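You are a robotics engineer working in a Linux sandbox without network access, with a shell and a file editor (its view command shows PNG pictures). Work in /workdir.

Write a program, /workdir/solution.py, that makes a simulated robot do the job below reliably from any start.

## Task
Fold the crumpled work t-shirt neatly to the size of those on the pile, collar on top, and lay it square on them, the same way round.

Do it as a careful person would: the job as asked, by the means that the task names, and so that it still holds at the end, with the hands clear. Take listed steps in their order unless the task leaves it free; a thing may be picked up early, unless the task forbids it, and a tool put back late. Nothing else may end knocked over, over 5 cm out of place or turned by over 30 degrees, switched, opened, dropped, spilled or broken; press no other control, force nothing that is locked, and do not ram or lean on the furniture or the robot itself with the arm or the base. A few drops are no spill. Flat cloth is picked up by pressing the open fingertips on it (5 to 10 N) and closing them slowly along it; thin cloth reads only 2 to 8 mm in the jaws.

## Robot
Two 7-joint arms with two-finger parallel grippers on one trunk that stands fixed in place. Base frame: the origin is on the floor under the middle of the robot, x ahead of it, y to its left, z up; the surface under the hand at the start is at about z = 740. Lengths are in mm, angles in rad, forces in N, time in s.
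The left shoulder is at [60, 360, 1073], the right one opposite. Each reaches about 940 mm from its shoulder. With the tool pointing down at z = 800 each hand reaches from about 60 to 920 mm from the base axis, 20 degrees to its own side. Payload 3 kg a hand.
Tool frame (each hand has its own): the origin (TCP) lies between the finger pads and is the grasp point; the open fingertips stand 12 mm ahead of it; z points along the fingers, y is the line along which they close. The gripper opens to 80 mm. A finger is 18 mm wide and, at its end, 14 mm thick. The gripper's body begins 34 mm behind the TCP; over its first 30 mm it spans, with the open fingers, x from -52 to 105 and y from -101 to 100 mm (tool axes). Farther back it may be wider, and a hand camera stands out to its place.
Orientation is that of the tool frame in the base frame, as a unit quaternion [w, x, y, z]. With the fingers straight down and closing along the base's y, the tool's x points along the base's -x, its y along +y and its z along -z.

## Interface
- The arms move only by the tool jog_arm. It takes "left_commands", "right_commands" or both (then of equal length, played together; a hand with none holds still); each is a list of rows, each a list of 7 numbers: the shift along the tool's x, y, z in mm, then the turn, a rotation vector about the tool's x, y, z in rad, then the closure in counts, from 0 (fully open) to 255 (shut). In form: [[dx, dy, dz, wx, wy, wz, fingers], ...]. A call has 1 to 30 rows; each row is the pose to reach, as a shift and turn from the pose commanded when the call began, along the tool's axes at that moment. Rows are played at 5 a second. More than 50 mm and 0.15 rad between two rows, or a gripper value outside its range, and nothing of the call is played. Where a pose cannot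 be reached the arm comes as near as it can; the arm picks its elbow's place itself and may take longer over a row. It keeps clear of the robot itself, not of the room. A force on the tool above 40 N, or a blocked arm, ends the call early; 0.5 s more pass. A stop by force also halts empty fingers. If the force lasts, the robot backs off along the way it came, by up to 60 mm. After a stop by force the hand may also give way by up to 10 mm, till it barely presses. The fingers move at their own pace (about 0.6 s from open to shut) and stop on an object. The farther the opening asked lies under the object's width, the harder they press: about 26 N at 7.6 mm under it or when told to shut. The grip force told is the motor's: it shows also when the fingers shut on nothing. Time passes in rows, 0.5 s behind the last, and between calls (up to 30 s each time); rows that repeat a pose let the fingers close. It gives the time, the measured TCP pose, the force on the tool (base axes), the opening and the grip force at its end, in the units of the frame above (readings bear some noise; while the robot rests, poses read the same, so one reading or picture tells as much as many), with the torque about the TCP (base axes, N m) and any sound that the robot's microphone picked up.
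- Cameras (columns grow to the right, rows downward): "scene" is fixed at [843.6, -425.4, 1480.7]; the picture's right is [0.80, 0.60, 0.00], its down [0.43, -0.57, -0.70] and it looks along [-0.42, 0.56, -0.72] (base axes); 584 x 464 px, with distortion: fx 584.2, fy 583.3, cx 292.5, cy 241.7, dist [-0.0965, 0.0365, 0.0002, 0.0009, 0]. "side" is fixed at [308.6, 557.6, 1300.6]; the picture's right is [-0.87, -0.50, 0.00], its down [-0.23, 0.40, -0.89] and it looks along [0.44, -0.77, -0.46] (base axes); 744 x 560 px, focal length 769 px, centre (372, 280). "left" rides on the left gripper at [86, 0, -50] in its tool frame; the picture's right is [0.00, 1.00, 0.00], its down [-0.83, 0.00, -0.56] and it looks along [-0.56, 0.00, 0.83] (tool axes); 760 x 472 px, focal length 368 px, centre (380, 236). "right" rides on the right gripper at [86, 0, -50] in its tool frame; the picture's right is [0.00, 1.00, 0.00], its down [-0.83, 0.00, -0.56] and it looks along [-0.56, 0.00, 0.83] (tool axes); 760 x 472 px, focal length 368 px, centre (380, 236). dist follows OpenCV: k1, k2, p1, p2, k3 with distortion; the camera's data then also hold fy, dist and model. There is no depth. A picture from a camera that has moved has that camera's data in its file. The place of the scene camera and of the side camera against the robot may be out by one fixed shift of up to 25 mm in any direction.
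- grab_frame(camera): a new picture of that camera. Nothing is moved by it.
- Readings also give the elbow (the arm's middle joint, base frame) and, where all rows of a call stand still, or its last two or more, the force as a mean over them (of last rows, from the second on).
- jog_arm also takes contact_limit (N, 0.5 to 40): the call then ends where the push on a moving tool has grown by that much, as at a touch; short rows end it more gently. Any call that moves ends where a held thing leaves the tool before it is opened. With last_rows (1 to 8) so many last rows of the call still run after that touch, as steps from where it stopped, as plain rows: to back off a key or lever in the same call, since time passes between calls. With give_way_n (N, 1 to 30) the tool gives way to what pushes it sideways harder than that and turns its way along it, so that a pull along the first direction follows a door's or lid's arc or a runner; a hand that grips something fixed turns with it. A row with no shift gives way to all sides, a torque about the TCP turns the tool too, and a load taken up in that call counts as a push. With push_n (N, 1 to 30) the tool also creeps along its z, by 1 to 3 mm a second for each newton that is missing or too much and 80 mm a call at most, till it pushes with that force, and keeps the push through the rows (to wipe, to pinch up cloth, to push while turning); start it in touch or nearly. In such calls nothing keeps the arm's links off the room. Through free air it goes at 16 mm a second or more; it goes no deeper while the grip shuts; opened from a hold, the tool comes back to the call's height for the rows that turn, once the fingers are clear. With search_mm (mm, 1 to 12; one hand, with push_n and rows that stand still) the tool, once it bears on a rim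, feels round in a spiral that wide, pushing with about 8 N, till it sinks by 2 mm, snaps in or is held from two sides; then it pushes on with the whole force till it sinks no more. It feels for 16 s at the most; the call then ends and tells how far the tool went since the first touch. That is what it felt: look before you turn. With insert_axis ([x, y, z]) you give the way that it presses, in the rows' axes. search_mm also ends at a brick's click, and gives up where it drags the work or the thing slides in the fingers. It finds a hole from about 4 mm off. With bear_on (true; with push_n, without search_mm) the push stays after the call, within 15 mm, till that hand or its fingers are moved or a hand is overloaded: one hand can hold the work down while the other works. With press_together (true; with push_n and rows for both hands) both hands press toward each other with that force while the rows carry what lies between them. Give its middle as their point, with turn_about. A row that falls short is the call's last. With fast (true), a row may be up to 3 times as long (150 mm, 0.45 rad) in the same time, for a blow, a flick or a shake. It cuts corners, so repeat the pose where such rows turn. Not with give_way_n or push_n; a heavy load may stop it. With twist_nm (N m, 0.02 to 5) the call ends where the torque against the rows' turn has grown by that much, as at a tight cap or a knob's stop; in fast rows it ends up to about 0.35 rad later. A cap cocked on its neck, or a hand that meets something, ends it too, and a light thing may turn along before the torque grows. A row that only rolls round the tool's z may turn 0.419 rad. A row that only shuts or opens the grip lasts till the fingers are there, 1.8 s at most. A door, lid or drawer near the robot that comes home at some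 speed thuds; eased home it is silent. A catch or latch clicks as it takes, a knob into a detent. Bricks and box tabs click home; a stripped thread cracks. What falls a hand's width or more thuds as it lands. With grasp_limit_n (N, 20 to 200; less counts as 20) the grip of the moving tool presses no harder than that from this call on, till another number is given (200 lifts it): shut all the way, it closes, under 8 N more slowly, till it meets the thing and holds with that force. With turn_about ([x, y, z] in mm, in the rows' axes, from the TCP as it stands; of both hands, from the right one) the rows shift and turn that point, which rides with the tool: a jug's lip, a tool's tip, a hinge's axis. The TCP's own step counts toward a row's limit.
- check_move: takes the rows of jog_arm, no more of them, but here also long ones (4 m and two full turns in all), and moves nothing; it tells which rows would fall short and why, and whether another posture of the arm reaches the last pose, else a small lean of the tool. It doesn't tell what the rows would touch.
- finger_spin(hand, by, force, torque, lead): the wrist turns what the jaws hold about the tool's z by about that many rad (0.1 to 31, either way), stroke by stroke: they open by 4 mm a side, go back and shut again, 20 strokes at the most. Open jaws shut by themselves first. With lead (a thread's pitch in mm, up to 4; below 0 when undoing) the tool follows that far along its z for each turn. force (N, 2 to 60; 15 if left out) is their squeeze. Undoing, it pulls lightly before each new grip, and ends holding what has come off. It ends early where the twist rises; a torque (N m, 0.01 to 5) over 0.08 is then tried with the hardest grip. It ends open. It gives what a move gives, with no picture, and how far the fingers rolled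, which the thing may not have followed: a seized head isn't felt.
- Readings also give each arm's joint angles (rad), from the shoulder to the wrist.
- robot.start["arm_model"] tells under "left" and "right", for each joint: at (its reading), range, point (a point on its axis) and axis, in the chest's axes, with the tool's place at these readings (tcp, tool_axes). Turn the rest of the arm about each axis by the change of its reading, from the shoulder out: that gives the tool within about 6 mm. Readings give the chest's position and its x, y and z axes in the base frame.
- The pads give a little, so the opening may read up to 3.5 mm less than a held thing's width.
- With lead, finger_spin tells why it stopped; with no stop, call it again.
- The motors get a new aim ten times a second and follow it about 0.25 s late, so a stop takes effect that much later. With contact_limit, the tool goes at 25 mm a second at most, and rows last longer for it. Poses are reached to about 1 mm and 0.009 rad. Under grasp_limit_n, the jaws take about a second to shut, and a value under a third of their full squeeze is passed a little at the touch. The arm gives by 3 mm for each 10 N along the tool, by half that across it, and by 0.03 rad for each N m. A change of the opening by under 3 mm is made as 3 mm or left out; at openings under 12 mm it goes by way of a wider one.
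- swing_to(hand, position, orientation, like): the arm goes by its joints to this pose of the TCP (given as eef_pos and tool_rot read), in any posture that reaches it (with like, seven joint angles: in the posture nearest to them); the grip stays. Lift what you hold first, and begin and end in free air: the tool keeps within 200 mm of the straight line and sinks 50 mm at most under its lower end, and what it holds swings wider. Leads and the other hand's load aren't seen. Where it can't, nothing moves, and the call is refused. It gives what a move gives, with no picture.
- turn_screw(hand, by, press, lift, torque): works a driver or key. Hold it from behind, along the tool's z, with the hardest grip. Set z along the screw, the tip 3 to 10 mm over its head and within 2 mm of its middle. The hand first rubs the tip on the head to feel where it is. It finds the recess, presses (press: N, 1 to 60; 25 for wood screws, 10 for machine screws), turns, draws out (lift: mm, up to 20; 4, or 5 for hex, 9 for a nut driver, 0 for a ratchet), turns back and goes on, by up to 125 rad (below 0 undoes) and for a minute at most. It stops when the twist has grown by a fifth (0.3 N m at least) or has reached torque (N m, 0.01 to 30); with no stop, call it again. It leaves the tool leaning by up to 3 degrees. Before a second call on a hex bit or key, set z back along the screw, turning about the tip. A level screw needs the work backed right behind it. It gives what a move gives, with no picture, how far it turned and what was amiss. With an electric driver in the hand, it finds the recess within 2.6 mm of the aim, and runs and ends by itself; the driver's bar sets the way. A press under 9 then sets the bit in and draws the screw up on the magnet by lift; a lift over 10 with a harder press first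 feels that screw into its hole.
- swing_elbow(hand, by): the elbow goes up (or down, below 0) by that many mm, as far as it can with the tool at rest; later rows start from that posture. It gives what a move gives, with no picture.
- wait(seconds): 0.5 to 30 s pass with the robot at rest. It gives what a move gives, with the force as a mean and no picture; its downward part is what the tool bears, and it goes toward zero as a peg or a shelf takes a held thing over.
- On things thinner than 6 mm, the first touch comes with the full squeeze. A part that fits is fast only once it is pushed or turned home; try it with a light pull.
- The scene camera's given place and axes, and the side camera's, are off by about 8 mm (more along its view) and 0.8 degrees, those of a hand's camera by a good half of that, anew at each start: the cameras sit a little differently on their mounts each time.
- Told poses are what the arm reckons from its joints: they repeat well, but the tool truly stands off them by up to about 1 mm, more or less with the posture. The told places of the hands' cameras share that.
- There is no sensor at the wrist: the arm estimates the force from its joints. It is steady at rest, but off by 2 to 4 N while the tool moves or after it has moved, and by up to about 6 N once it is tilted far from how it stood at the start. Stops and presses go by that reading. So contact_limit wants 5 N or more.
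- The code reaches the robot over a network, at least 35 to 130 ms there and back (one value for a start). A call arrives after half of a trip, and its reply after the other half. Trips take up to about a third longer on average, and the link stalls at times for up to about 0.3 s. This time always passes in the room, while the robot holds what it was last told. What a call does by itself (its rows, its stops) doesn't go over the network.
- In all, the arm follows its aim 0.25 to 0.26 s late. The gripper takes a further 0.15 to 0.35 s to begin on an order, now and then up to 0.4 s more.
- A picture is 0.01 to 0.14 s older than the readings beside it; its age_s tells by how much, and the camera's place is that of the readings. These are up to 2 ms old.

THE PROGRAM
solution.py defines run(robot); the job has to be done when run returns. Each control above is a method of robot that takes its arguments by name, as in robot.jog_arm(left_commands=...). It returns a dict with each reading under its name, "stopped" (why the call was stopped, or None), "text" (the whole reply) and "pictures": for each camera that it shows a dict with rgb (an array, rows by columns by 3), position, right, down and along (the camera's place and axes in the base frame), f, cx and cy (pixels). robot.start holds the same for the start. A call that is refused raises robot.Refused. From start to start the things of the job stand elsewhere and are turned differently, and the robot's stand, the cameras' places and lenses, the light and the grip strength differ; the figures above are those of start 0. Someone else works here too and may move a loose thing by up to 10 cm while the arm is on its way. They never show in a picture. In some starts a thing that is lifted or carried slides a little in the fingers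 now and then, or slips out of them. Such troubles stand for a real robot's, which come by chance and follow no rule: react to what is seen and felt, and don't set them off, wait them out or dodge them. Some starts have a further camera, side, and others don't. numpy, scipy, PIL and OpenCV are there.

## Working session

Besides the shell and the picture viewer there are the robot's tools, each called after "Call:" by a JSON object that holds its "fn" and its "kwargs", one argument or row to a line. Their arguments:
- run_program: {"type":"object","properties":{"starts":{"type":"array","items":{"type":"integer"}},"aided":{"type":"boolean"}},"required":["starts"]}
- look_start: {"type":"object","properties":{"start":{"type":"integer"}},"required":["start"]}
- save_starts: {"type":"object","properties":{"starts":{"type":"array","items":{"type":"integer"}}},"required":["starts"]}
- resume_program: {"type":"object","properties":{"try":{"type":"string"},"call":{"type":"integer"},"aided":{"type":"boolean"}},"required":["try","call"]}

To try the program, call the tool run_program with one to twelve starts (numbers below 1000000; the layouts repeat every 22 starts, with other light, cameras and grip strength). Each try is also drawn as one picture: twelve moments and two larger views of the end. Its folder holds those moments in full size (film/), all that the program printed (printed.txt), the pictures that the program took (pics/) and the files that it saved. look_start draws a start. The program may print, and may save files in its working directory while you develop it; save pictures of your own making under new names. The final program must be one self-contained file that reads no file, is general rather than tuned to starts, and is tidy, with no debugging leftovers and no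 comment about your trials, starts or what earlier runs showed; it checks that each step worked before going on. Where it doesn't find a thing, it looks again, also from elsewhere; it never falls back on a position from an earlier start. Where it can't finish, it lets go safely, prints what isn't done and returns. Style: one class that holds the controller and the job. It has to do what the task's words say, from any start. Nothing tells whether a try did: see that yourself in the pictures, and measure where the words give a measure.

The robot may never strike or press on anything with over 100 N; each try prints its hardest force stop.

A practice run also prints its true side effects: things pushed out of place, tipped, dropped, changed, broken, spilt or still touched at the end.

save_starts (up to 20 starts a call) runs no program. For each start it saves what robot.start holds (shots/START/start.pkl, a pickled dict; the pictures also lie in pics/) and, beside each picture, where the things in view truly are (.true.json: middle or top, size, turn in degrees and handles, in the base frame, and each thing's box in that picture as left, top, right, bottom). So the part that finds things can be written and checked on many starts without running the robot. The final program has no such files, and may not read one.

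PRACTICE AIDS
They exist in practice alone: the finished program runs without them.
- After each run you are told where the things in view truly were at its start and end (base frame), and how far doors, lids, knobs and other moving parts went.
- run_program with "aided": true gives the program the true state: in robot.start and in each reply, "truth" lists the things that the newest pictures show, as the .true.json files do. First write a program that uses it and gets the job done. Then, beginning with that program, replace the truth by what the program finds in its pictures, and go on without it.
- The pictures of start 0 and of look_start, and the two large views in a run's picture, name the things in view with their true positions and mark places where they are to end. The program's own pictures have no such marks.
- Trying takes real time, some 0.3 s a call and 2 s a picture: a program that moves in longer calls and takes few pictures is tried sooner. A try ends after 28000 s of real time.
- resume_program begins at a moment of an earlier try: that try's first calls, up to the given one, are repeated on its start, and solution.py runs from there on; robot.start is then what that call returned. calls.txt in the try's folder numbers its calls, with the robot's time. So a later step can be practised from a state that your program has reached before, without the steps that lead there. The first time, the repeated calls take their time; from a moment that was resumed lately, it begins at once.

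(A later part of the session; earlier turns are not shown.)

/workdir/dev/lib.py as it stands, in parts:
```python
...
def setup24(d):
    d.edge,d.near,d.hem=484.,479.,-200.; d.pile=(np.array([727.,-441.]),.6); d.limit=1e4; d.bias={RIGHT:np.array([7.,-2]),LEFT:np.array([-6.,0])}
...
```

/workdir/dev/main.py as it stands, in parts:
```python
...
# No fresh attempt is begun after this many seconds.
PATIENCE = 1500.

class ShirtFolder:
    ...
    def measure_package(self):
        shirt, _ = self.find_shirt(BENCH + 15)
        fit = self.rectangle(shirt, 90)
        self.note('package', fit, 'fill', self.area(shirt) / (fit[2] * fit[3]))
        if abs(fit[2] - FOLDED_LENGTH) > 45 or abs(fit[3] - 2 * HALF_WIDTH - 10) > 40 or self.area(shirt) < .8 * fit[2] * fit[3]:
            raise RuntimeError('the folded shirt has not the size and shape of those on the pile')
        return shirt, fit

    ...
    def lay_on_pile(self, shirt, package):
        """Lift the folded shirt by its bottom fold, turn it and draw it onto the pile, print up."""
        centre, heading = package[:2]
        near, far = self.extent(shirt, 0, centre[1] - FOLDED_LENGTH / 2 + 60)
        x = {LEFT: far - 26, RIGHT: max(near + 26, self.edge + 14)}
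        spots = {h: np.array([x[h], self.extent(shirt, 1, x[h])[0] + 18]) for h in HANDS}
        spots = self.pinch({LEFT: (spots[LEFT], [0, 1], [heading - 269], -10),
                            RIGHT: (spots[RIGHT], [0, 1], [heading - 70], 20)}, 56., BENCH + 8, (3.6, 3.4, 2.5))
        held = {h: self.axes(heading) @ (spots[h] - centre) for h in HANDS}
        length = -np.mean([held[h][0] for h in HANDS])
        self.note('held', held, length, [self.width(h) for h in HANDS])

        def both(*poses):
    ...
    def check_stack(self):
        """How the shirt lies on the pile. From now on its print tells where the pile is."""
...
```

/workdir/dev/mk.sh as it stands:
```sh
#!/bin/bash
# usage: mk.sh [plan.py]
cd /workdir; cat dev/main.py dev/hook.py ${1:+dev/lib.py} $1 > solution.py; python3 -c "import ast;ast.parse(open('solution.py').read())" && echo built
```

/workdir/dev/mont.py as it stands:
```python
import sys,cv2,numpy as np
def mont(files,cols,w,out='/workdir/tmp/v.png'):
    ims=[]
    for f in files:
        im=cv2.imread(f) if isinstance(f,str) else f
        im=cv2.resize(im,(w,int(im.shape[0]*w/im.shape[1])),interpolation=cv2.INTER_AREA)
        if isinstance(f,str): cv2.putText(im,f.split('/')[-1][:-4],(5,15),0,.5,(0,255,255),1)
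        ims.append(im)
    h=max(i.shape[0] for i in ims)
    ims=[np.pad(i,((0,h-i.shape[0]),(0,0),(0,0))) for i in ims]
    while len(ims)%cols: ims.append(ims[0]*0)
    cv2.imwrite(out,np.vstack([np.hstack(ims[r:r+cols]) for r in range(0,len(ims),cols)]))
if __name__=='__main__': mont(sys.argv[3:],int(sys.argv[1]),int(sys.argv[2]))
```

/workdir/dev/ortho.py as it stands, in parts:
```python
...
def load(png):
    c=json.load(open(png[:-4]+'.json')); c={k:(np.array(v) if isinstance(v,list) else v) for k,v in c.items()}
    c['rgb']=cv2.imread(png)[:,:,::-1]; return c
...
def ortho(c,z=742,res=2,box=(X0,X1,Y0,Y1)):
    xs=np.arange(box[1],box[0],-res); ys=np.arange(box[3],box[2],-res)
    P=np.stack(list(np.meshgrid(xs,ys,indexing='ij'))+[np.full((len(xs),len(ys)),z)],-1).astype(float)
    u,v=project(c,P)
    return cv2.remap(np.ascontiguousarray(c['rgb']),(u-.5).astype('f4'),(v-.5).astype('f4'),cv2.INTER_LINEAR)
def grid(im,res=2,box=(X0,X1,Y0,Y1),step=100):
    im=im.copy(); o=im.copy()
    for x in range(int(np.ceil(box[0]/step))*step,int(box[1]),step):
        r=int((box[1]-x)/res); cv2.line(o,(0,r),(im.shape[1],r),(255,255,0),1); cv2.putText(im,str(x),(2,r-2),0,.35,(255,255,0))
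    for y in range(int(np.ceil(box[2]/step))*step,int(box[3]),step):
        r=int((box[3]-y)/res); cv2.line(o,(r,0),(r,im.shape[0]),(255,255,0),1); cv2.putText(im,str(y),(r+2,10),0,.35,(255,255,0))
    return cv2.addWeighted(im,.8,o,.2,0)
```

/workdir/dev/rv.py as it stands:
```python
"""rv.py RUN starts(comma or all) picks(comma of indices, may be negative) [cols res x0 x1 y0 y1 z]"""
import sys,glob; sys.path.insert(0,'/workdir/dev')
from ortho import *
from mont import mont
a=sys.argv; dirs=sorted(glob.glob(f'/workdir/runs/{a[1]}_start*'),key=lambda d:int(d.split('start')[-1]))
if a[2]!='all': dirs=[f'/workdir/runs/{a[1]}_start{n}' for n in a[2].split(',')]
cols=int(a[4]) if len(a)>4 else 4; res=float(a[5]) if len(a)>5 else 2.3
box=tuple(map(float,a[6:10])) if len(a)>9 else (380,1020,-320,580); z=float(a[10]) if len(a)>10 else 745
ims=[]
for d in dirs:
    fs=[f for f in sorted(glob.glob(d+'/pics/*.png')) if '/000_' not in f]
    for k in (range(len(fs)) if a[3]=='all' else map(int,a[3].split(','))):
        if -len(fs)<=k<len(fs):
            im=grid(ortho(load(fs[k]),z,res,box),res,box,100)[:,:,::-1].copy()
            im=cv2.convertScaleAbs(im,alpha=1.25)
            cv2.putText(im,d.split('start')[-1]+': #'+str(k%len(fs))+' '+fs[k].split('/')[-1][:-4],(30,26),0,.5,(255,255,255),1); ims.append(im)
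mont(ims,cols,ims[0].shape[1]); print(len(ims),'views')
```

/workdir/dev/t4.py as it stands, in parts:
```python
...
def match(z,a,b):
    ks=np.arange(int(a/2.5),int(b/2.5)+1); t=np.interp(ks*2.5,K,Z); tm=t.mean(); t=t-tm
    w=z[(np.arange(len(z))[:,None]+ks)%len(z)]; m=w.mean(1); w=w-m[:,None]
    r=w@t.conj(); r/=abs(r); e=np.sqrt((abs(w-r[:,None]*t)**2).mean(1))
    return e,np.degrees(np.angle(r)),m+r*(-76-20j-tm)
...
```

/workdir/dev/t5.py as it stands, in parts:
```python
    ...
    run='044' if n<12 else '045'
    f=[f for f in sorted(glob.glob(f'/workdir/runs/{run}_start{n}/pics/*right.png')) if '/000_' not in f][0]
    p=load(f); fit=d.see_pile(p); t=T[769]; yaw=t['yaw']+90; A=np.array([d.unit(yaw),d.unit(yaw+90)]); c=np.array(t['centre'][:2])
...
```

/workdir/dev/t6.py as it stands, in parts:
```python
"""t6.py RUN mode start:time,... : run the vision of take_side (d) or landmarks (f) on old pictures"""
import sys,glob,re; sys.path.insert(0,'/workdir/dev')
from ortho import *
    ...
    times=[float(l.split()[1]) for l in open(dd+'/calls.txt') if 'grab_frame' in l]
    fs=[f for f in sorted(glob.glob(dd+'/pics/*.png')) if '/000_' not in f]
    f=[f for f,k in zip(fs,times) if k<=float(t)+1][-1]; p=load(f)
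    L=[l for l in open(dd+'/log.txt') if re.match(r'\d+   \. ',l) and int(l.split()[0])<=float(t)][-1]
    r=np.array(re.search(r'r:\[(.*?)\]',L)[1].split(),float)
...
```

Call:
{"fn": "run_program", "kwargs": {
  "starts": [44,46,47,48,50,51,53,55,58,59,63,64],
  "aided": true
}}

```text
start 44: the program ran to its end; ended at 644 s after 276 calls; force stops 0; side effects: work tee is still touched; picture: runs/071_start44/film.png
truly, at the start (base frame, mm): blue work t-shirt middle [704.0, 23.0, 752.0], its own corners (two of the hem, then the upper outer ends) [[614.0, -223.0, 741.0], [780.0, -123.0, 742.0], [794.0, 165.0, 744.0], [648.0, -180.0, 741.0]], the middle of its top edge [828.0, 139.0, 742.0], 33% lying open
truly, at the end (base frame, mm): blue work t-shirt middle [646.0, 183.0, 743.0], its own corners (two of the hem, then the upper outer ends) [[528.0, -169.0, 746.0], [775.0, -156.0, 742.0], [904.0, 322.0, 741.0], [584.0, 363.0, 749.0]], the middle of its top edge [588.0, 475.0, 742.0], 64% lying open; spacer sleeve middle [761.0, 684.0, 765.0], turned -90.0 degrees; spacer sleeve middle [821.0, 684.0, 765.0], turned -90.0 degrees; lens tray middle [835.0, 760.0, 746.0], turned -90.0 degrees; folded work t-shirt middle [790.0, -491.0, 769.0], turned -93.0 degrees; folded work t-shirt middle [795.0, -503.0, 749.0], turned -95.0 degrees
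EXC 644 TimeoutError('dev limit')

start 46: the program ran to its end; ended at 580 s after 241 calls; force stops 0; side effects: none; picture: runs/071_start46/film.png
truly, at the start (base frame, mm): blue work t-shirt middle [705.0, 102.0, 752.0], its own corners (two of the hem, then the upper outer ends) [[606.0, -140.0, 741.0], [776.0, -46.0, 742.0], [801.0, 241.0, 744.0], [642.0, -99.0, 741.0]], the middle of its top edge [834.0, 214.0, 742.0], 33% lying open; folded work t-shirt middle [728.0, -442.0, 769.0], turned -90.0 degrees; folded work t-shirt middle [734.0, -450.0, 749.0], turned -92.0 degrees
truly, at the end (base frame, mm): blue work t-shirt middle [689.0, -430.0, 795.0], its own corners (two of the hem, then the upper outer ends) [[780.0, -318.0, 782.0], [755.0, -492.0, 791.0], [805.0, -497.0, 792.0], [794.0, -329.0, 785.0]], the middle of its top edge [894.0, -434.0, 781.0], 28% lying open
ok 580 3181

start 47: the program ran to its end; ended at 441 s after 181 calls; force stops 0; side effects: none; picture: runs/071_start47/film.png
truly, at the start (base frame, mm): blue work t-shirt middle [671.0, 53.0, 752.0], its own corners (two of the hem, then the upper outer ends) [[589.0, -196.0, 741.0], [753.0, -90.0, 742.0], [756.0, 198.0, 744.0], [623.0, -152.0, 741.0]], the middle of its top edge [791.0, 174.0, 742.0], 33% lying open
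truly, at the end (base frame, mm): blue work t-shirt middle [718.0, -510.0, 795.0], its own corners (two of the hem, then the upper outer ends) [[837.0, -420.0, 781.0], [853.0, -578.0, 781.0], [788.0, -536.0, 802.0], [824.0, -421.0, 794.0]], the middle of its top edge [904.0, -521.0, 781.0], 28% lying open
ok 441 2680

start 48: the program ran to its end; ended at 419 s after 174 calls; force stops 0; side effects: none; picture: runs/071_start48/film.png
truly, at the start (base frame, mm): blue work t-shirt middle [663.0, 115.0, 752.0], its own corners (two of the hem, then the upper outer ends) [[605.0, -141.0, 741.0], [758.0, -20.0, 742.0], [735.0, 267.0, 744.0], [634.0, -94.0, 741.0]], the middle of its top edge [771.0, 246.0, 742.0], 33% lying open; folded work t-shirt middle [713.0, -377.0, 769.0], turned -91.0 degrees; folded work t-shirt middle [719.0, -386.0, 749.0], turned -93.0 degrees
truly, at the end (base frame, mm): blue work t-shirt middle [683.0, -374.0, 793.0], its own corners (two of the hem, then the upper outer ends) [[811.0, -301.0, 788.0], [824.0, -436.0, 788.0], [759.0, -398.0, 792.0], [764.0, -294.0, 794.0]], the middle of its top edge [866.0, -361.0, 782.0], 29% lying open
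ok 419 2577

start 50: the program ran to its end; ended at 641 s after 307 calls; force stops 0; side effects: work tee is still touched; picture: runs/071_start50/film.png
truly, at the start (base frame, mm): blue work t-shirt middle [764.0, 100.0, 752.0], its own corners (two of the hem, then the upper outer ends) [[731.0, -160.0, 741.0], [871.0, -25.0, 742.0], [820.0, 258.0, 744.0], [756.0, -111.0, 741.0]], the middle of its top edge [858.0, 241.0, 742.0], 33% lying open; folded work t-shirt middle [816.0, -445.0, 769.0], turned -89.0 degrees; folded work t-shirt middle [822.0, -453.0, 749.0], turned -91.0 degrees
truly, at the end (base frame, mm): blue work t-shirt middle [657.0, 195.0, 744.0], its own corners (two of the hem, then the upper outer ends) [[893.0, 370.0, 742.0], [503.0, 599.0, 750.0], [901.0, 232.0, 748.0], [672.0, -125.0, 745.0]], the middle of its top edge [660.0, -65.0, 752.0], 57% lying open; spacer sleeve middle [811.0, 734.0, 765.0], turned -90.0 degrees; spacer sleeve middle [871.0, 734.0, 765.0], turned -90.0 degrees; lens tray middle [885.0, 810.0, 746.0], turned -90.0 degrees; folded work t-shirt middle [816.0, -445.0, 769.0], turned -89.0 degrees; folded work t-shirt middle [822.0, -453.0, 749.0], turned -91.0 degrees
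EXC 641 TimeoutError('dev limit')

start 51: the program ran to its end; ended at 388 s after 168 calls; force stops 0; side effects: none; picture: runs/071_start51/film.png
truly, at the start (base frame, mm): blue work t-shirt middle [627.0, 26.0, 752.0], its own corners (two of the hem, then the upper outer ends) [[494.0, -199.0, 741.0], [676.0, -131.0, 742.0], [742.0, 149.0, 744.0], [536.0, -163.0, 741.0]], the middle of its top edge [771.0, 118.0, 742.0], 33% lying open; folded work t-shirt middle [610.0, -510.0, 769.0], turned -95.0 degrees; folded work t-shirt middle [615.0, -525.0, 749.0], turned -97.0 degrees
truly, at the end (base frame, mm): blue work t-shirt middle [589.0, -504.0, 795.0], its own corners (two of the hem, then the upper outer ends) [[704.0, -448.0, 781.0], [681.0, -576.0, 796.0], [677.0, -577.0, 807.0], [705.0, -423.0, 785.0]], the middle of its top edge [770.0, -493.0, 781.0], 29% lying open; folded work t-shirt middle [611.0, -506.0, 769.0], turned -94.0 degrees
ok 388 2555

start 53: the program ran to its end; ended at 641 s after 268 calls; force stops 0; side effects: none; picture: runs/071_start53/film.png
truly, at the start (base frame, mm): blue work t-shirt middle [555.0, 139.0, 752.0], its own corners (two of the hem, then the upper outer ends) [[475.0, -110.0, 741.0], [637.0, -3.0, 742.0], [639.0, 285.0, 744.0], [508.0, -66.0, 741.0]], the middle of its top edge [674.0, 261.0, 742.0], 33% lying open; folded work t-shirt middle [684.0, -398.0, 769.0], turned -96.0 degrees; folded work t-shirt middle [687.0, -412.0, 749.0], turned -99.0 degrees
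truly, at the end (base frame, mm): blue work t-shirt middle [645.0, -388.0, 793.0], its own corners (two of the hem, then the upper outer ends) [[731.0, -261.0, 782.0], [736.0, -482.0, 791.0], [753.0, -445.0, 784.0], [711.0, -307.0, 800.0]], the middle of its top edge [844.0, -378.0, 781.0], 31% lying open
EXC 641 TimeoutError('dev limit')

start 55: the program ran to its end; ended at 406 s after 172 calls; force stops 0; side effects: none; picture: runs/071_start55/film.png
truly, at the start (base frame, mm): blue work t-shirt middle [547.0, 147.0, 752.0], its own corners (two of the hem, then the upper outer ends) [[509.0, -112.0, 741.0], [652.0, 20.0, 742.0], [606.0, 304.0, 744.0], [534.0, -64.0, 741.0]], the middle of its top edge [645.0, 286.0, 742.0], 33% lying open; folded work t-shirt middle [683.0, -390.0, 769.0], turned -95.0 degrees; folded work t-shirt middle [687.0, -405.0, 749.0], turned -98.0 degrees
truly, at the end (base frame, mm): blue work t-shirt middle [656.0, -382.0, 794.0], its own corners (two of the hem, then the upper outer ends) [[771.0, -322.0, 793.0], [806.0, -472.0, 784.0], [695.0, -394.0, 803.0], [755.0, -303.0, 790.0]], the middle of its top edge [839.0, -399.0, 781.0], 29% lying open
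ok 406 2519

start 58: the program ran to its end; ended at 643 s after 296 calls; force stops 0; side effects: none; picture: runs/071_start58/film.png
truly, at the start (base frame, mm): blue work t-shirt middle [688.0, -14.0, 752.0], its own corners (two of the hem, then the upper outer ends) [[669.0, -276.0, 741.0], [802.0, -133.0, 742.0], [735.0, 147.0, 744.0], [691.0, -225.0, 741.0]], the middle of its top edge [775.0, 132.0, 742.0], 33% lying open
truly, at the end (base frame, mm): blue work t-shirt middle [640.0, 183.0, 744.0], its own corners (two of the hem, then the upper outer ends) [[547.0, -170.0, 745.0], [779.0, -150.0, 742.0], [916.0, 324.0, 741.0], [585.0, 352.0, 755.0]], the middle of its top edge [576.0, 477.0, 742.0], 65% lying open; folded work t-shirt middle [821.0, -526.0, 769.0], turned -92.0 degrees; folded work t-shirt middle [827.0, -536.0, 749.0], turned -94.0 degrees
EXC 643 TimeoutError('dev limit')

start 59: the program ran to its end; ended at 414 s after 179 calls; force stops 0; side effects: none; picture: runs/071_start59/film.png
truly, at the start (base frame, mm): blue work t-shirt middle [655.0, 116.0, 752.0], its own corners (two of the hem, then the upper outer ends) [[566.0, -131.0, 741.0], [732.0, -29.0, 742.0], [744.0, 258.0, 744.0], [601.0, -88.0, 741.0]], the middle of its top edge [778.0, 233.0, 742.0], 33% lying open; folded work t-shirt middle [800.0, -410.0, 769.0], turned -82.0 degrees; folded work t-shirt middle [805.0, -410.0, 749.0], turned -85.0 degrees
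truly, at the end (base frame, mm): blue work t-shirt middle [773.0, -414.0, 792.0], its own corners (two of the hem, then the upper outer ends) [[878.0, -329.0, 793.0], [895.0, -477.0, 781.0], [876.0, -459.0, 791.0], [869.0, -327.0, 790.0]], the middle of its top edge [959.0, -390.0, 781.0], 31% lying open
ok 414 2504

start 63: the program ran to its end; ended at 394 s after 162 calls; force stops 0; side effects: none; picture: runs/071_start63/film.png
truly, at the start (base frame, mm): blue work t-shirt middle [644.0, 86.0, 752.0], its own corners (two of the hem, then the upper outer ends) [[632.0, -175.0, 741.0], [761.0, -30.0, 742.0], [688.0, 249.0, 744.0], [652.0, -124.0, 741.0]], the middle of its top edge [728.0, 234.0, 742.0], 33% lying open; folded work t-shirt middle [715.0, -432.0, 769.0], turned -81.0 degrees; folded work t-shirt middle [720.0, -430.0, 749.0], turned -83.0 degrees
truly, at the end (base frame, mm): blue work t-shirt middle [691.0, -434.0, 793.0], its own corners (two of the hem, then the upper outer ends) [[809.0, -371.0, 796.0], [852.0, -469.0, 791.0], [778.0, -456.0, 796.0], [776.0, -344.0, 795.0]], the middle of its top edge [866.0, -394.0, 781.0], 28% lying open
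ok 394 2507

start 64: the program ran to its end; ended at 436 s after 181 calls; force stops 0; side effects: none; picture: runs/071_start64/film.png
truly, at the start (base frame, mm): blue work t-shirt middle [666.0, 77.0, 752.0], its own corners (two of the hem, then the upper outer ends) [[603.0, -177.0, 741.0], [758.0, -59.0, 742.0], [741.0, 228.0, 744.0], [633.0, -131.0, 741.0]], the middle of its top edge [777.0, 206.0, 742.0], 33% lying open; folded work t-shirt middle [778.0, -446.0, 769.0], turned -85.0 degrees; folded work t-shirt middle [783.0, -449.0, 749.0], turned -88.0 degrees
truly, at the end (base frame, mm): blue work t-shirt middle [745.0, -439.0, 794.0], its own corners (two of the hem, then the upper outer ends) [[868.0, -366.0, 787.0], [889.0, -516.0, 795.0], [844.0, -485.0, 804.0], [833.0, -367.0, 800.0]], the middle of its top edge [917.0, -409.0, 781.0], 28% lying open
ok 436 2667
```

```bash
cd /workdir; cat > dev/fin.py <<'E'
"""fin.py RUN [pick]: last picture of each start, in the frame of the true pile, with its box"""
import sys,glob,re; sys.path.insert(0,'/workdir/dev')
from ortho import *
from mont import mont
a=sys.argv; ims=[]; pick=int(a[2]) if len(a)>2 else -1; res=.9
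for d in sorted(glob.glob(f'/workdir/runs/{a[1]}_start*'),key=lambda d:int(d.split('start')[-1])):
    log=open(d+'/log.txt').read(); m=re.findall(r'^\d+ pile \[\[(\S+) (\S+)\] (\S+)\]',log,re.M)
    if ' stack ' not in log: continue
    x,y,yaw=map(float,m[-1]); b=re.findall(r'bias right \[(\S+) (\S+)\]',log); bx,by=map(float,b[0]) if b else (7,-2)
    f=[f for f in sorted(glob.glob(d+'/pics/*right.png')) if '/000_' not in f][pick]
    box=(x+bx-240,x+bx+240,y+by-200,y+by+200)
    im=ortho(load(f),790,res,box)[:,:,::-1].copy(); h,w=im.shape[:2]
    im=cv2.warpAffine(im,cv2.getRotationMatrix2D((w/2,h/2),-yaw,1),(w,h)); im=cv2.convertScaleAbs(im,alpha=1.2)
    for (L,W,c) in ((372,286,(0,255,255)),):
        for sx in (-1,1):
            for sy in (-1,1):
                p=np.array([w/2+sy*W/2/res,h/2+sx*L/2/res]).astype(int)
                cv2.line(im,tuple(p),(p[0]-sy*30,p[1]),c,1); cv2.line(im,tuple(p),(p[0],p[1]-sx*30),c,1)
    cv2.putText(im,d.split('start')[-1],(6,20),0,.6,(255,255,255),1); ims.append(im)
mont(ims,5 if len(ims)>8 else 4 if len(ims)>3 else len(ims),ims[0].shape[1])
E
python3 dev/fin.py 071; for f in runs/071*/log.txt; do echo == $f $(grep -m1 ' near ' $f); grep -E '^[0-9]+ (TROUBLE|flat|strip|package|held|stack|returned|missed|jam)' $f | cut -c1-150; done
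```

```text
== runs/071_start44/log.txt 15 edge 528 near 490 hem -191
121 TROUBLE the left hand cannot reach the cloth at [911. 342.]
345 flat [-133 -121 -101 -99 -103] [297 341 265 265 269] [270 -668]
423 flat [-149 -117 -107 -93 -97] [291 335 251 267 271] [271 -669]
458 TROUBLE the shirt does not come to lie smooth and face down
511 flat [-125 -131 -107 -113 -115] [273 325 245 247 261] [259 -660]
589 flat [-127 -133 -111 -121 -121] [261 311 223 213 227] [225 -676]
== runs/071_start46/log.txt 16 edge 480 near 475 hem -200
214 flat [-127 -125 -119 -113 -107] [309 337 269 275 287] [286 -666]
294 flat [-151 -157 -155 -149 -143] [265 305 239 251 261] [257 -664]
373 flat [-131 -125 -121 -121 -113] [261 321 233 245 271] [273 -634]
410 strip -202 468 [[462 722] [466 734] [468 736] [472 734] [474 726] [482 710]]
450 package [[597 286] 92 361 280] fill 0.92
498 package [[597 286] 92 362 280] fill 0.92
512 held {left:[-161 -104] right:[-144 108]} 153 [5.5 6.2]
541 stack [[5.71 38] 0.12] over [17.84 15.96] [-4.39 12.35]
575 returned [[725 -432] -0.92] [[729 -439] 0.68]
== runs/071_start47/log.txt 15 edge 480 near 475 hem -200
226 flat [-131 -129 -131 -123 -121] [271 323 255 257 259] [263 -667]
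268 strip -177 510 [[460 718] [460 720] [462 718] [460 716] [468 716] [470 714]]
308 package [[587 328] 91 352 261] fill 0.93
358 package [[587 328] 91 352 261] fill 0.93
374 held {left:[-158 -102] right:[-147 95]} 152 [8.1 6.7]
399 stack [[4.93 24] 3.4] over [10.62 12.93] [-6.41 11.69]
435 returned [[746 -512] -1.07] [[753 -517] 1.14]
== runs/071_start48/log.txt 16 edge 480 near 475 hem -158
214 flat [-137 -137 -133 -131 -129] [259 335 251 253 253] [255 -686]
251 strip -160 546 [[466 724] [460 726] [464 728] [468 728] [470 730] [472 724]]
295 package [[593 364] 92 355 269] fill 0.94
342 package [[593 364] 91 355 269] fill 0.94
356 held {left:[-158 -107] right:[-151 101]} 155 [7.4 7.1]
387 stack [[1.51 13.4] -2.7] over [15.93 8.38] [-6.08 11.52]
413 returned [[708 -372] 2.13] [[710 -376] -0.02]
== runs/071_start50/log.txt 15 edge 578 near 540 hem -125
218 flat [-145 -137 -131 -129 -127] [277 309 253 253 249] [243 -698]
218 TROUBLE the left hand cannot reach the cloth at [922. 482.]
373 TROUBLE the shirt does not lie flat
478 TROUBLE the shoulder does not show on the spread shirt
533 TROUBLE the left hand cannot reach the cloth at [915. 373.]
== runs/071_start51/log.txt 15 edge 384 near 440 hem -200
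93 missed [left]
218 flat [-151 -147 -145 -141 -135] [287 335 257 263 261] [260 -684]
257 strip -190 495 [[436 700] [432 700] [436 698] [438 696] [442 694] [448 688]]
299 package [[564 313] 90 355 272] fill 0.92
328 package [[564 315] 90 355 272] fill 0.93
342 held {left:[-155 -106] right:[-147 104]} 151 [5.8 6.1]
366 stack [[-2 1.67] 2.39] over [4.01 22] [-12.39 9.93]
383 returned [[613 -505] -3.83] [[613 -509] -3.96]
== runs/071_start53/log.txt 16 edge 384 near 440 hem -159
206 flat [-164 -170 -170 -168 -156] [330 318 250 248 244] [242 -668]
280 flat [-165 -169 -169 -167 -161] [239 311 227 219 207] [199 -693]
358 flat [-161 -163 -163 -159 -151] [257 313 233 231 241] [227 -673]
392 TROUBLE the shirt does not come to lie smooth and face down
448 flat [-147 -141 -139 -137 -135] [257 331 205 223 233] [235 -650]
486 strip -166 489 [[424 688] [420 690] [424 690] [428 686] [430 688] [432 680]]
529 package [[553 307] 94 364 285] fill 0.9
575 package [[552 309] 94 364 285] fill 0.9
592 held {left:[-163 -111] right:[-134 112]} 149 [9 7.8]
616 stack [[3.53 18.23] -7.3] over [24 20] [-5.39 18.74]
640 returned [[678 -394] -2.72] [[681 -397] -5.67]
== runs/071_start55/log.txt 16 edge 382 near 440 hem -165
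198 flat [-133 -129 -131 -127 -127] [301 341 251 249 247] [245 -680]
241 strip -155 542 [[434 690] [430 690] [434 690] [434 690] [436 688] [438 684]]
284 package [[561 360] 90 358 267] fill 0.91
329 package [[560 360] 90 358 269] fill 0.91
347 held {left:[-161 -102] right:[-139 105]} 150 [8.2 7]
376 stack [[1.76 8.57] 3.7] over [6.12 15.94] [-7.96 7.14]
401 returned [[682 -382] -2.3] [[684 -389] -5.05]
== runs/071_start58/log.txt 15 edge 528 near 490 hem -191
127 TROUBLE the left hand cannot reach the cloth at [897. 313.]
186 TROUBLE the left hand cannot reach the cloth at [902. 312.]
246 TROUBLE the left hand cannot reach the cloth at [896. 344.]
320 missed [left]
445 flat [-125 -105 -93 -89 -91] [307 335 265 263 265] [269 -683]
524 flat [-145 -125 -109 -97 -95] [287 331 251 261 261] [263 -671]
603 flat [-179 -147 -131 -119 -119] [245 309 221 223 221] [211 -681]
638 TROUBLE the shirt does not come to lie smooth and face down
== runs/071_start59/log.txt 15 edge 482 near 477 hem -174
206 flat [-141 -139 -141 -135 -127] [275 337 251 243 247] [241 -687]
241 strip -170 522 [[466 736] [468 732] [470 732] [468 730] [474 728] [482 720]]
284 package [[601 339] 90 360 270] fill 0.93
333 package [[599 340] 90 360 270] fill 0.93
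347 held {left:[-162 -107] right:[-152 103]} 157 [6.7 5.8]
372 stack [[-13.62 13.87] 0.08] over [3.91 30] [-4.4 11.58]
408 returned [[791 -408] 5.14] [[800 -410] 7.5]
== runs/071_start63/log.txt 15 edge 384 near 440 hem -176
216 flat [-143 -145 -141 -139 -139] [269 337 243 247 245] [243 -692]
255 strip -170 518 [[428 688] [426 684] [424 684] [428 680] [430 678] [430 672]]
299 package [[555 341] 90 350 266] fill 0.92
326 package [[555 340] 90 349 265] fill 0.92
341 held {left:[-156 -107] right:[-145 97]} 150 [8.6 7.3]
372 stack [[12.61 6.4] -1.63] over [11.14 13.17] [-16.99 1.76]
388 returned [[718 -428] 10.71] [[717 -432] 10.21]
== runs/071_start64/log.txt 16 edge 482 near 477 hem -200
215 flat [-137 -139 -139 -133 -131] [273 335 259 257 257] [251 -682]
254 strip -196 493 [[460 716] [460 722] [458 722] [458 718] [466 716] [468 708]]
293 package [[589 313] 91 350 266] fill 0.93
343 package [[589 312] 91 351 266] fill 0.93
362 held {left:[-156 -105] right:[-145 95]} 150 [8.4 8.9]
392 stack [[9.07 -4.01] -4.18] over [9.45 10.91] [-22 11.56]
430 returned [[775 -440] 3.26] [[780 -444] 4.9]
```

View /workdir/tmp/v.png

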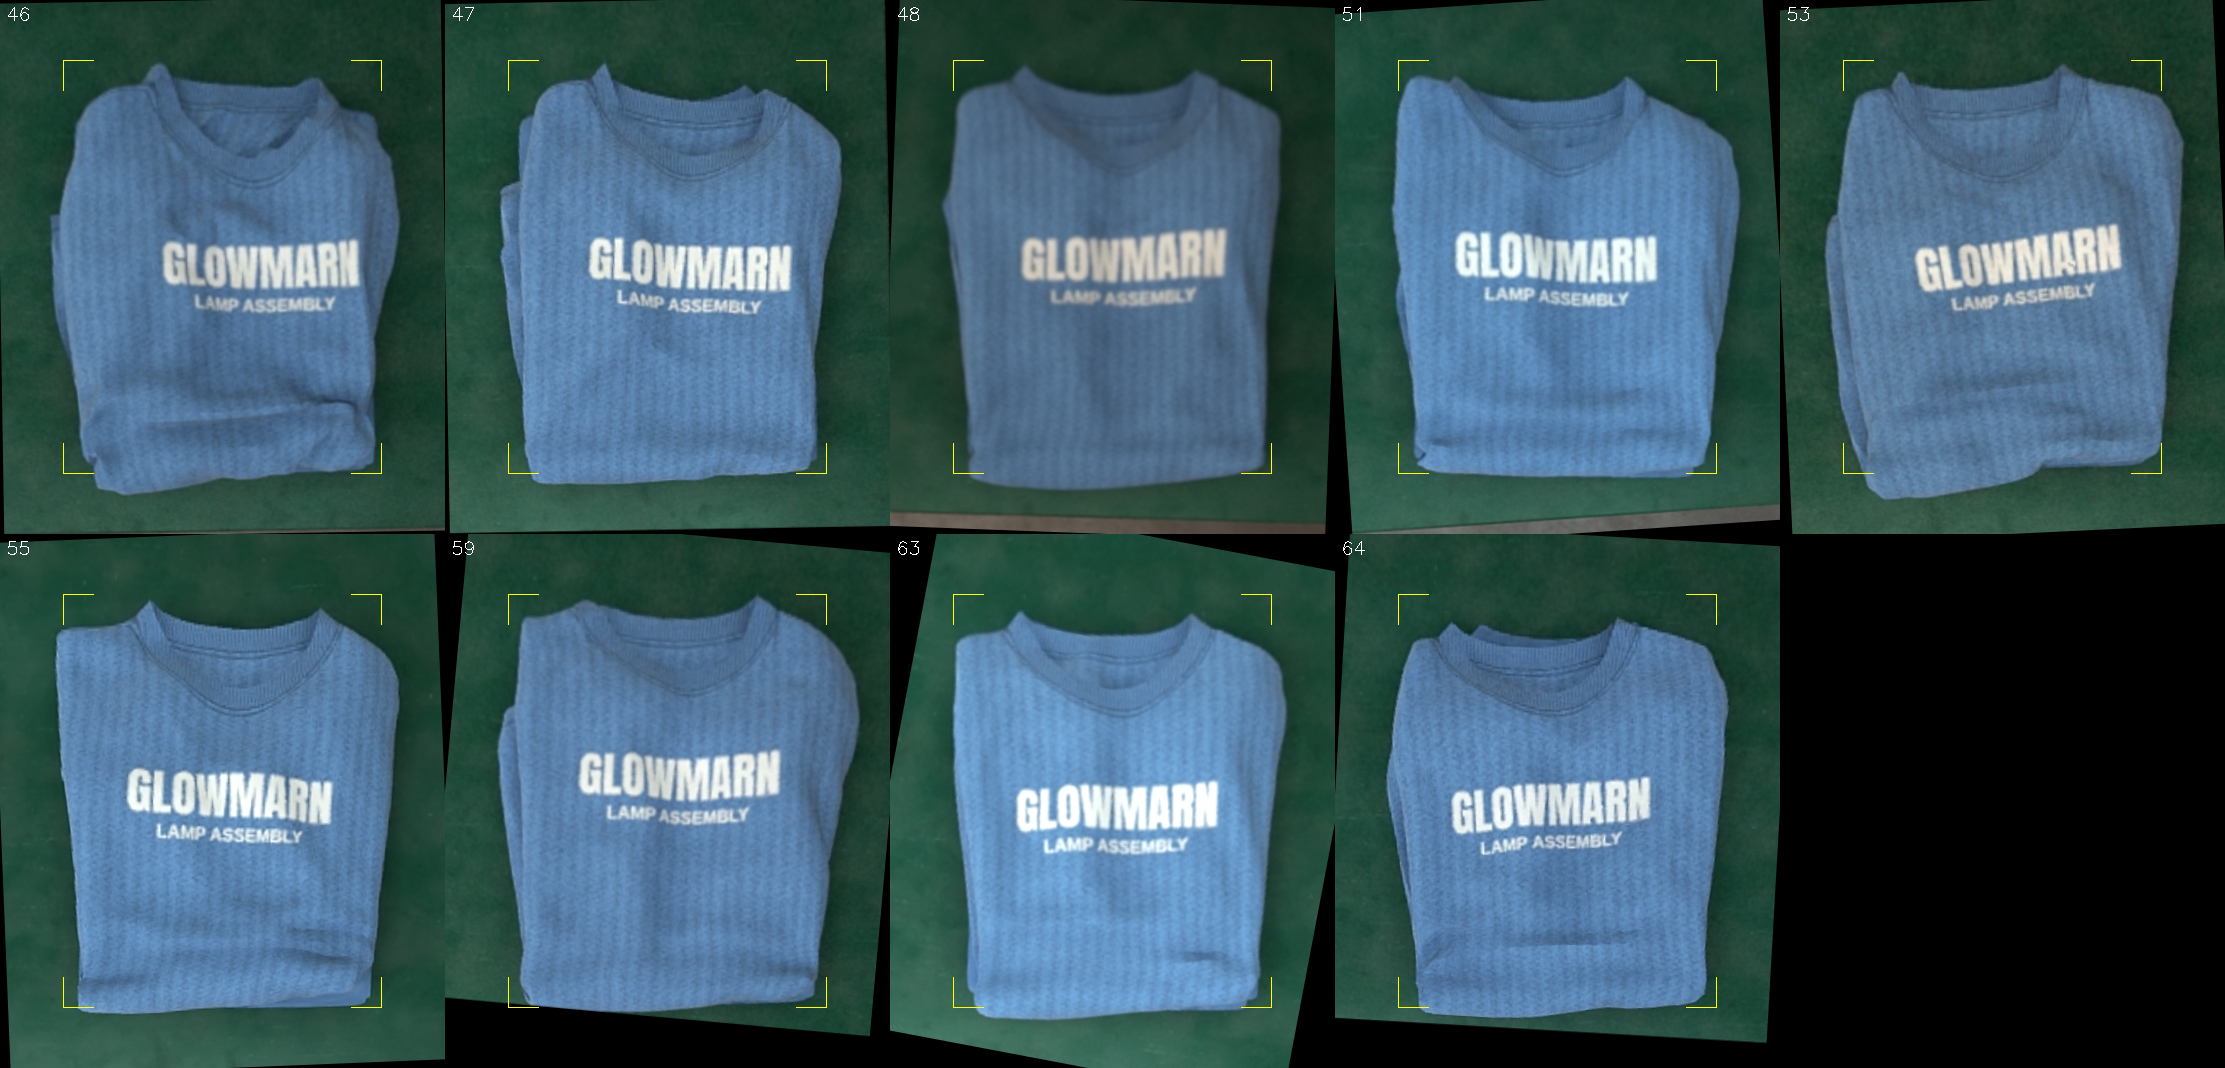

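```bash
cd /workdir && cp dev/main.py dev/main_v7.py && sed -i 's/x = {LEFT: far - 26, RIGHT: max(near + 26, self.edge + 14)}/x = {LEFT: far - INSET, RIGHT: max(near + INSET, self.edge + 14)}/; s/^PATIENCE = 1500./PATIENCE = 1500.\nINSET = 52/' dev/main.py && cat > dev/p9.py <<'E'
def plan(d):
    setup24(d); d.home=d.pile; d.pile=(np.array([691.,-129.]),1.58)
    d.lay_on_pile(*d.measure_package())
    d.check_stack()
E
dev/mk.sh dev/p9.py
```

```text
built
```

Call:
{"fn": "resume_program", "kwargs": {
  "try": "069_start24",
  "call": 169,
  "aided": true
}}

```text
start 24: the program ran to its end; ended at 409 s after 16 calls; force stops 0; side effects: work pile was pushed out of place; picture: runs/072_start24/film.png
truly, at the start (base frame, mm): blue work t-shirt middle [705.0, 102.0, 752.0], its own corners (two of the hem, then the upper outer ends) [[606.0, -140.0, 741.0], [776.0, -46.0, 742.0], [801.0, 241.0, 744.0], [642.0, -99.0, 741.0]], the middle of its top edge [834.0, 214.0, 742.0], 33% lying open; folded work t-shirt middle [728.0, -442.0, 769.0], turned -90.0 degrees; folded work t-shirt middle [734.0, -451.0, 749.0], turned -92.0 degrees
truly, at the end (base frame, mm): blue work t-shirt middle [665.0, -128.0, 795.0], its own corners (two of the hem, then the upper outer ends) [[760.0, 34.0, 772.0], [807.0, -156.0, 792.0], [770.0, -196.0, 817.0], [724.0, -44.0, 808.0]], the middle of its top edge [848.0, -122.0, 781.0], 29% lying open
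ok 409 164
```

```bash
cd /workdir; grep -v '^[0-9]*   [P] ' runs/072_start24/log.txt | cut -c1-200; python3 dev/rv.py 072 24 -1 1 0.8 440 940 -380 140 790
```

```text
370   T 1 [[693 461 745] [599 427 747] [553 361 746] [681 357 749]] neck [584 452 742] open 0.26 top 813 box [[740 138 746] [720 447 743] [453 432 751] [465 151 753]]
370 package [[597 299] 93 347 292] fill 0.91
380   . pinch l:[696 150 766] F[-2, -2, 3] w55.7 r:[508 161 766] F[2, -2, 2] w55.5 
381   . pinch l:[695 150 763] F[0, -2, 6] w55.7 r:[509 162 762] F[-1, -3, 5] w55.5 
383   . pinch l:[695 149 763] F[-3, -3, 8] w5.5 r:[509 164 763] F[-3, 0, 9] w5.1 
383 held {left:[-154 -89] right:[-132 92]} 143 [5.5 5.1]
388   . lay_on_pile l:[678 318 1204] F[0, -1, 0] w5.3 r:[517 233 1182] F[2, -3, -1] w4.8 
393   . lay_on_pile l:[881 -34 1206] F[0, -4, -1] w5.1 r:[886 -214 1188] F[-2, -3, 0] w4.6 
395   . lay_on_pile l:[881 -34 1206] F[0, -4, -1] w5.1 r:[885 -215 1189] F[-1, -1, 0] w4.6 
400   . lay_on_pile l:[520 -44 816] F[2, 0, 1] w4.9 r:[546 -225 814] F[3, 0, 3] w4.6 
402   . let_go l:[519 -43 815] F[0, 0, 0] w34.0 r:[546 -224 814] F[0, -1, 2] w34.6 
403   . let_go l:[520 -44 905] F[-2, -1, -1] w34.0 r:[545 -225 901] F[1, -2, -1] w34.6 
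409   T 2 [[760 34 772] [807 -156 792] [770 -196 817] [724 -44 808]] neck [848 -122 781] open 0.29 top 828 box [[835 -253 784] [820 4 785] [502 -7 810] [518 -258 801]]
409 stack [[8.08 19.49] -4.5] over [9.71 8.44] [-15.29 26]
1 views
```

View /workdir/tmp/v.png

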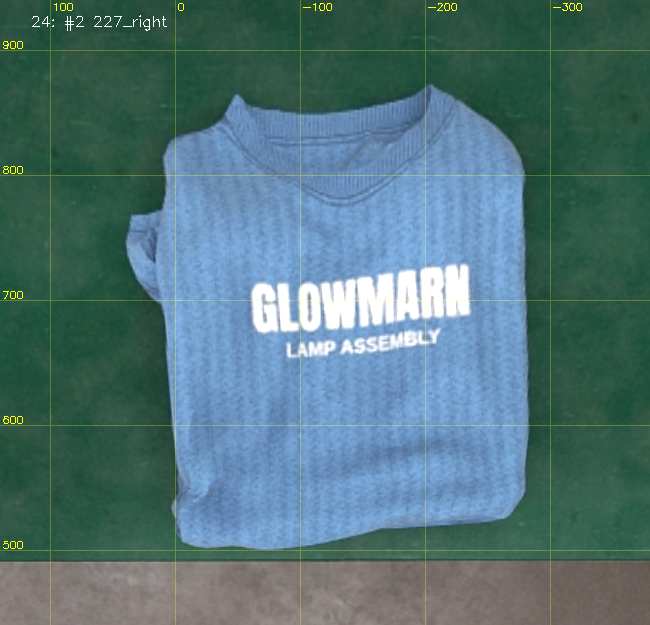

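```bash
cd /workdir && cat > dev/at.py <<'E'
"""at.py RUN keyword [cols res x0 x1 y0 y1 z] [starts]: picture taken just before the last log line with that keyword"""
import sys,glob,re; sys.path.insert(0,'/workdir/dev')
from ortho import *
from mont import mont
a=sys.argv; cols=int(a[3]); res=float(a[4]); box=tuple(map(float,a[5:9])); z=float(a[9]); ims=[]
for d in sorted(glob.glob(f'/workdir/runs/{a[1]}_start*'),key=lambda d:int(d.split('start')[-1])):
    if len(a)>10 and d.split('start')[-1] not in a[10].split(','): continue
    L=open(d+'/log.txt').read().splitlines(); fs=[f for f in sorted(glob.glob(d+'/pics/*.png'),key=lambda f:int(f.split('/')[-1].split('_')[0])) if '/000_' not in f]
    key=a[2].rstrip('*+'); hits=[]; n=None
    for l in L:
        m=re.match(r'\d+   [TG] (\d+)',l)
        if m: n=int(m[1])
        elif re.match(r'\d+ '+key,l): hits.append((n,l.split()[0]))
    for n,t in (hits if a[2].endswith('*') else hits[:1] if a[2].endswith('+') else hits[-1:]):
        im=grid(ortho(load(fs[n-1]),z,res,box),res,box,100)[:,:,::-1].copy(); im=cv2.convertScaleAbs(im,alpha=1.25)
        cv2.putText(im,d.split('start')[-1]+' t'+t,(30,30),0,.6,(255,255,255),1); ims.append(im)
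mont(ims,cols,ims[0].shape[1]); print(len(ims))
E
python3 dev/at.py 071 package+ 5 1.1 390 790 100 580 755; cp tmp/v.png tmp/a.png; python3 dev/at.py 071 strip 3 1.2 390 790 -240 580 750; for f in runs/071*/log.txt; do grep -H 'hem fold' $f | cut -c6-150; done
```

```text
9
9
071_start46/log.txt:432 hem fold {left:[672 -164] right:[512 -172]} 99 [[664 362 785] [520 370 785]]
071_start47/log.txt:289 hem fold {left:[678 -140] right:[504 -146]} 141 [[670 421 785] [512 407 805]]
071_start48/log.txt:277 hem fold {left:[686 -126] right:[500 -130]} 177 [[678 479 785] [508 423 845]]
071_start51/log.txt:281 hem fold {left:[648 -164] right:[484 -152]} 126 [[640 416 785] [492 404 785]]
071_start53/log.txt:506 hem fold {left:[644 -140] right:[462 -136]} 120 [[636 380 785] [470 376 785]]
071_start55/log.txt:261 hem fold {left:[636 -118] right:[468 -126]} 173 [[628 464 785] [476 436 821]]
071_start59/log.txt:266 hem fold {left:[678 -140] right:[518 -134]} 153 [[670 445 785] [526 407 817]]
071_start63/log.txt:276 hem fold {left:[630 -140] right:[462 -140]} 149 [[622 439 785] [470 427 797]]
071_start64/log.txt:274 hem fold {left:[666 -166] right:[506 -166]} 124 [[658 414 785] [514 406 793]]
```

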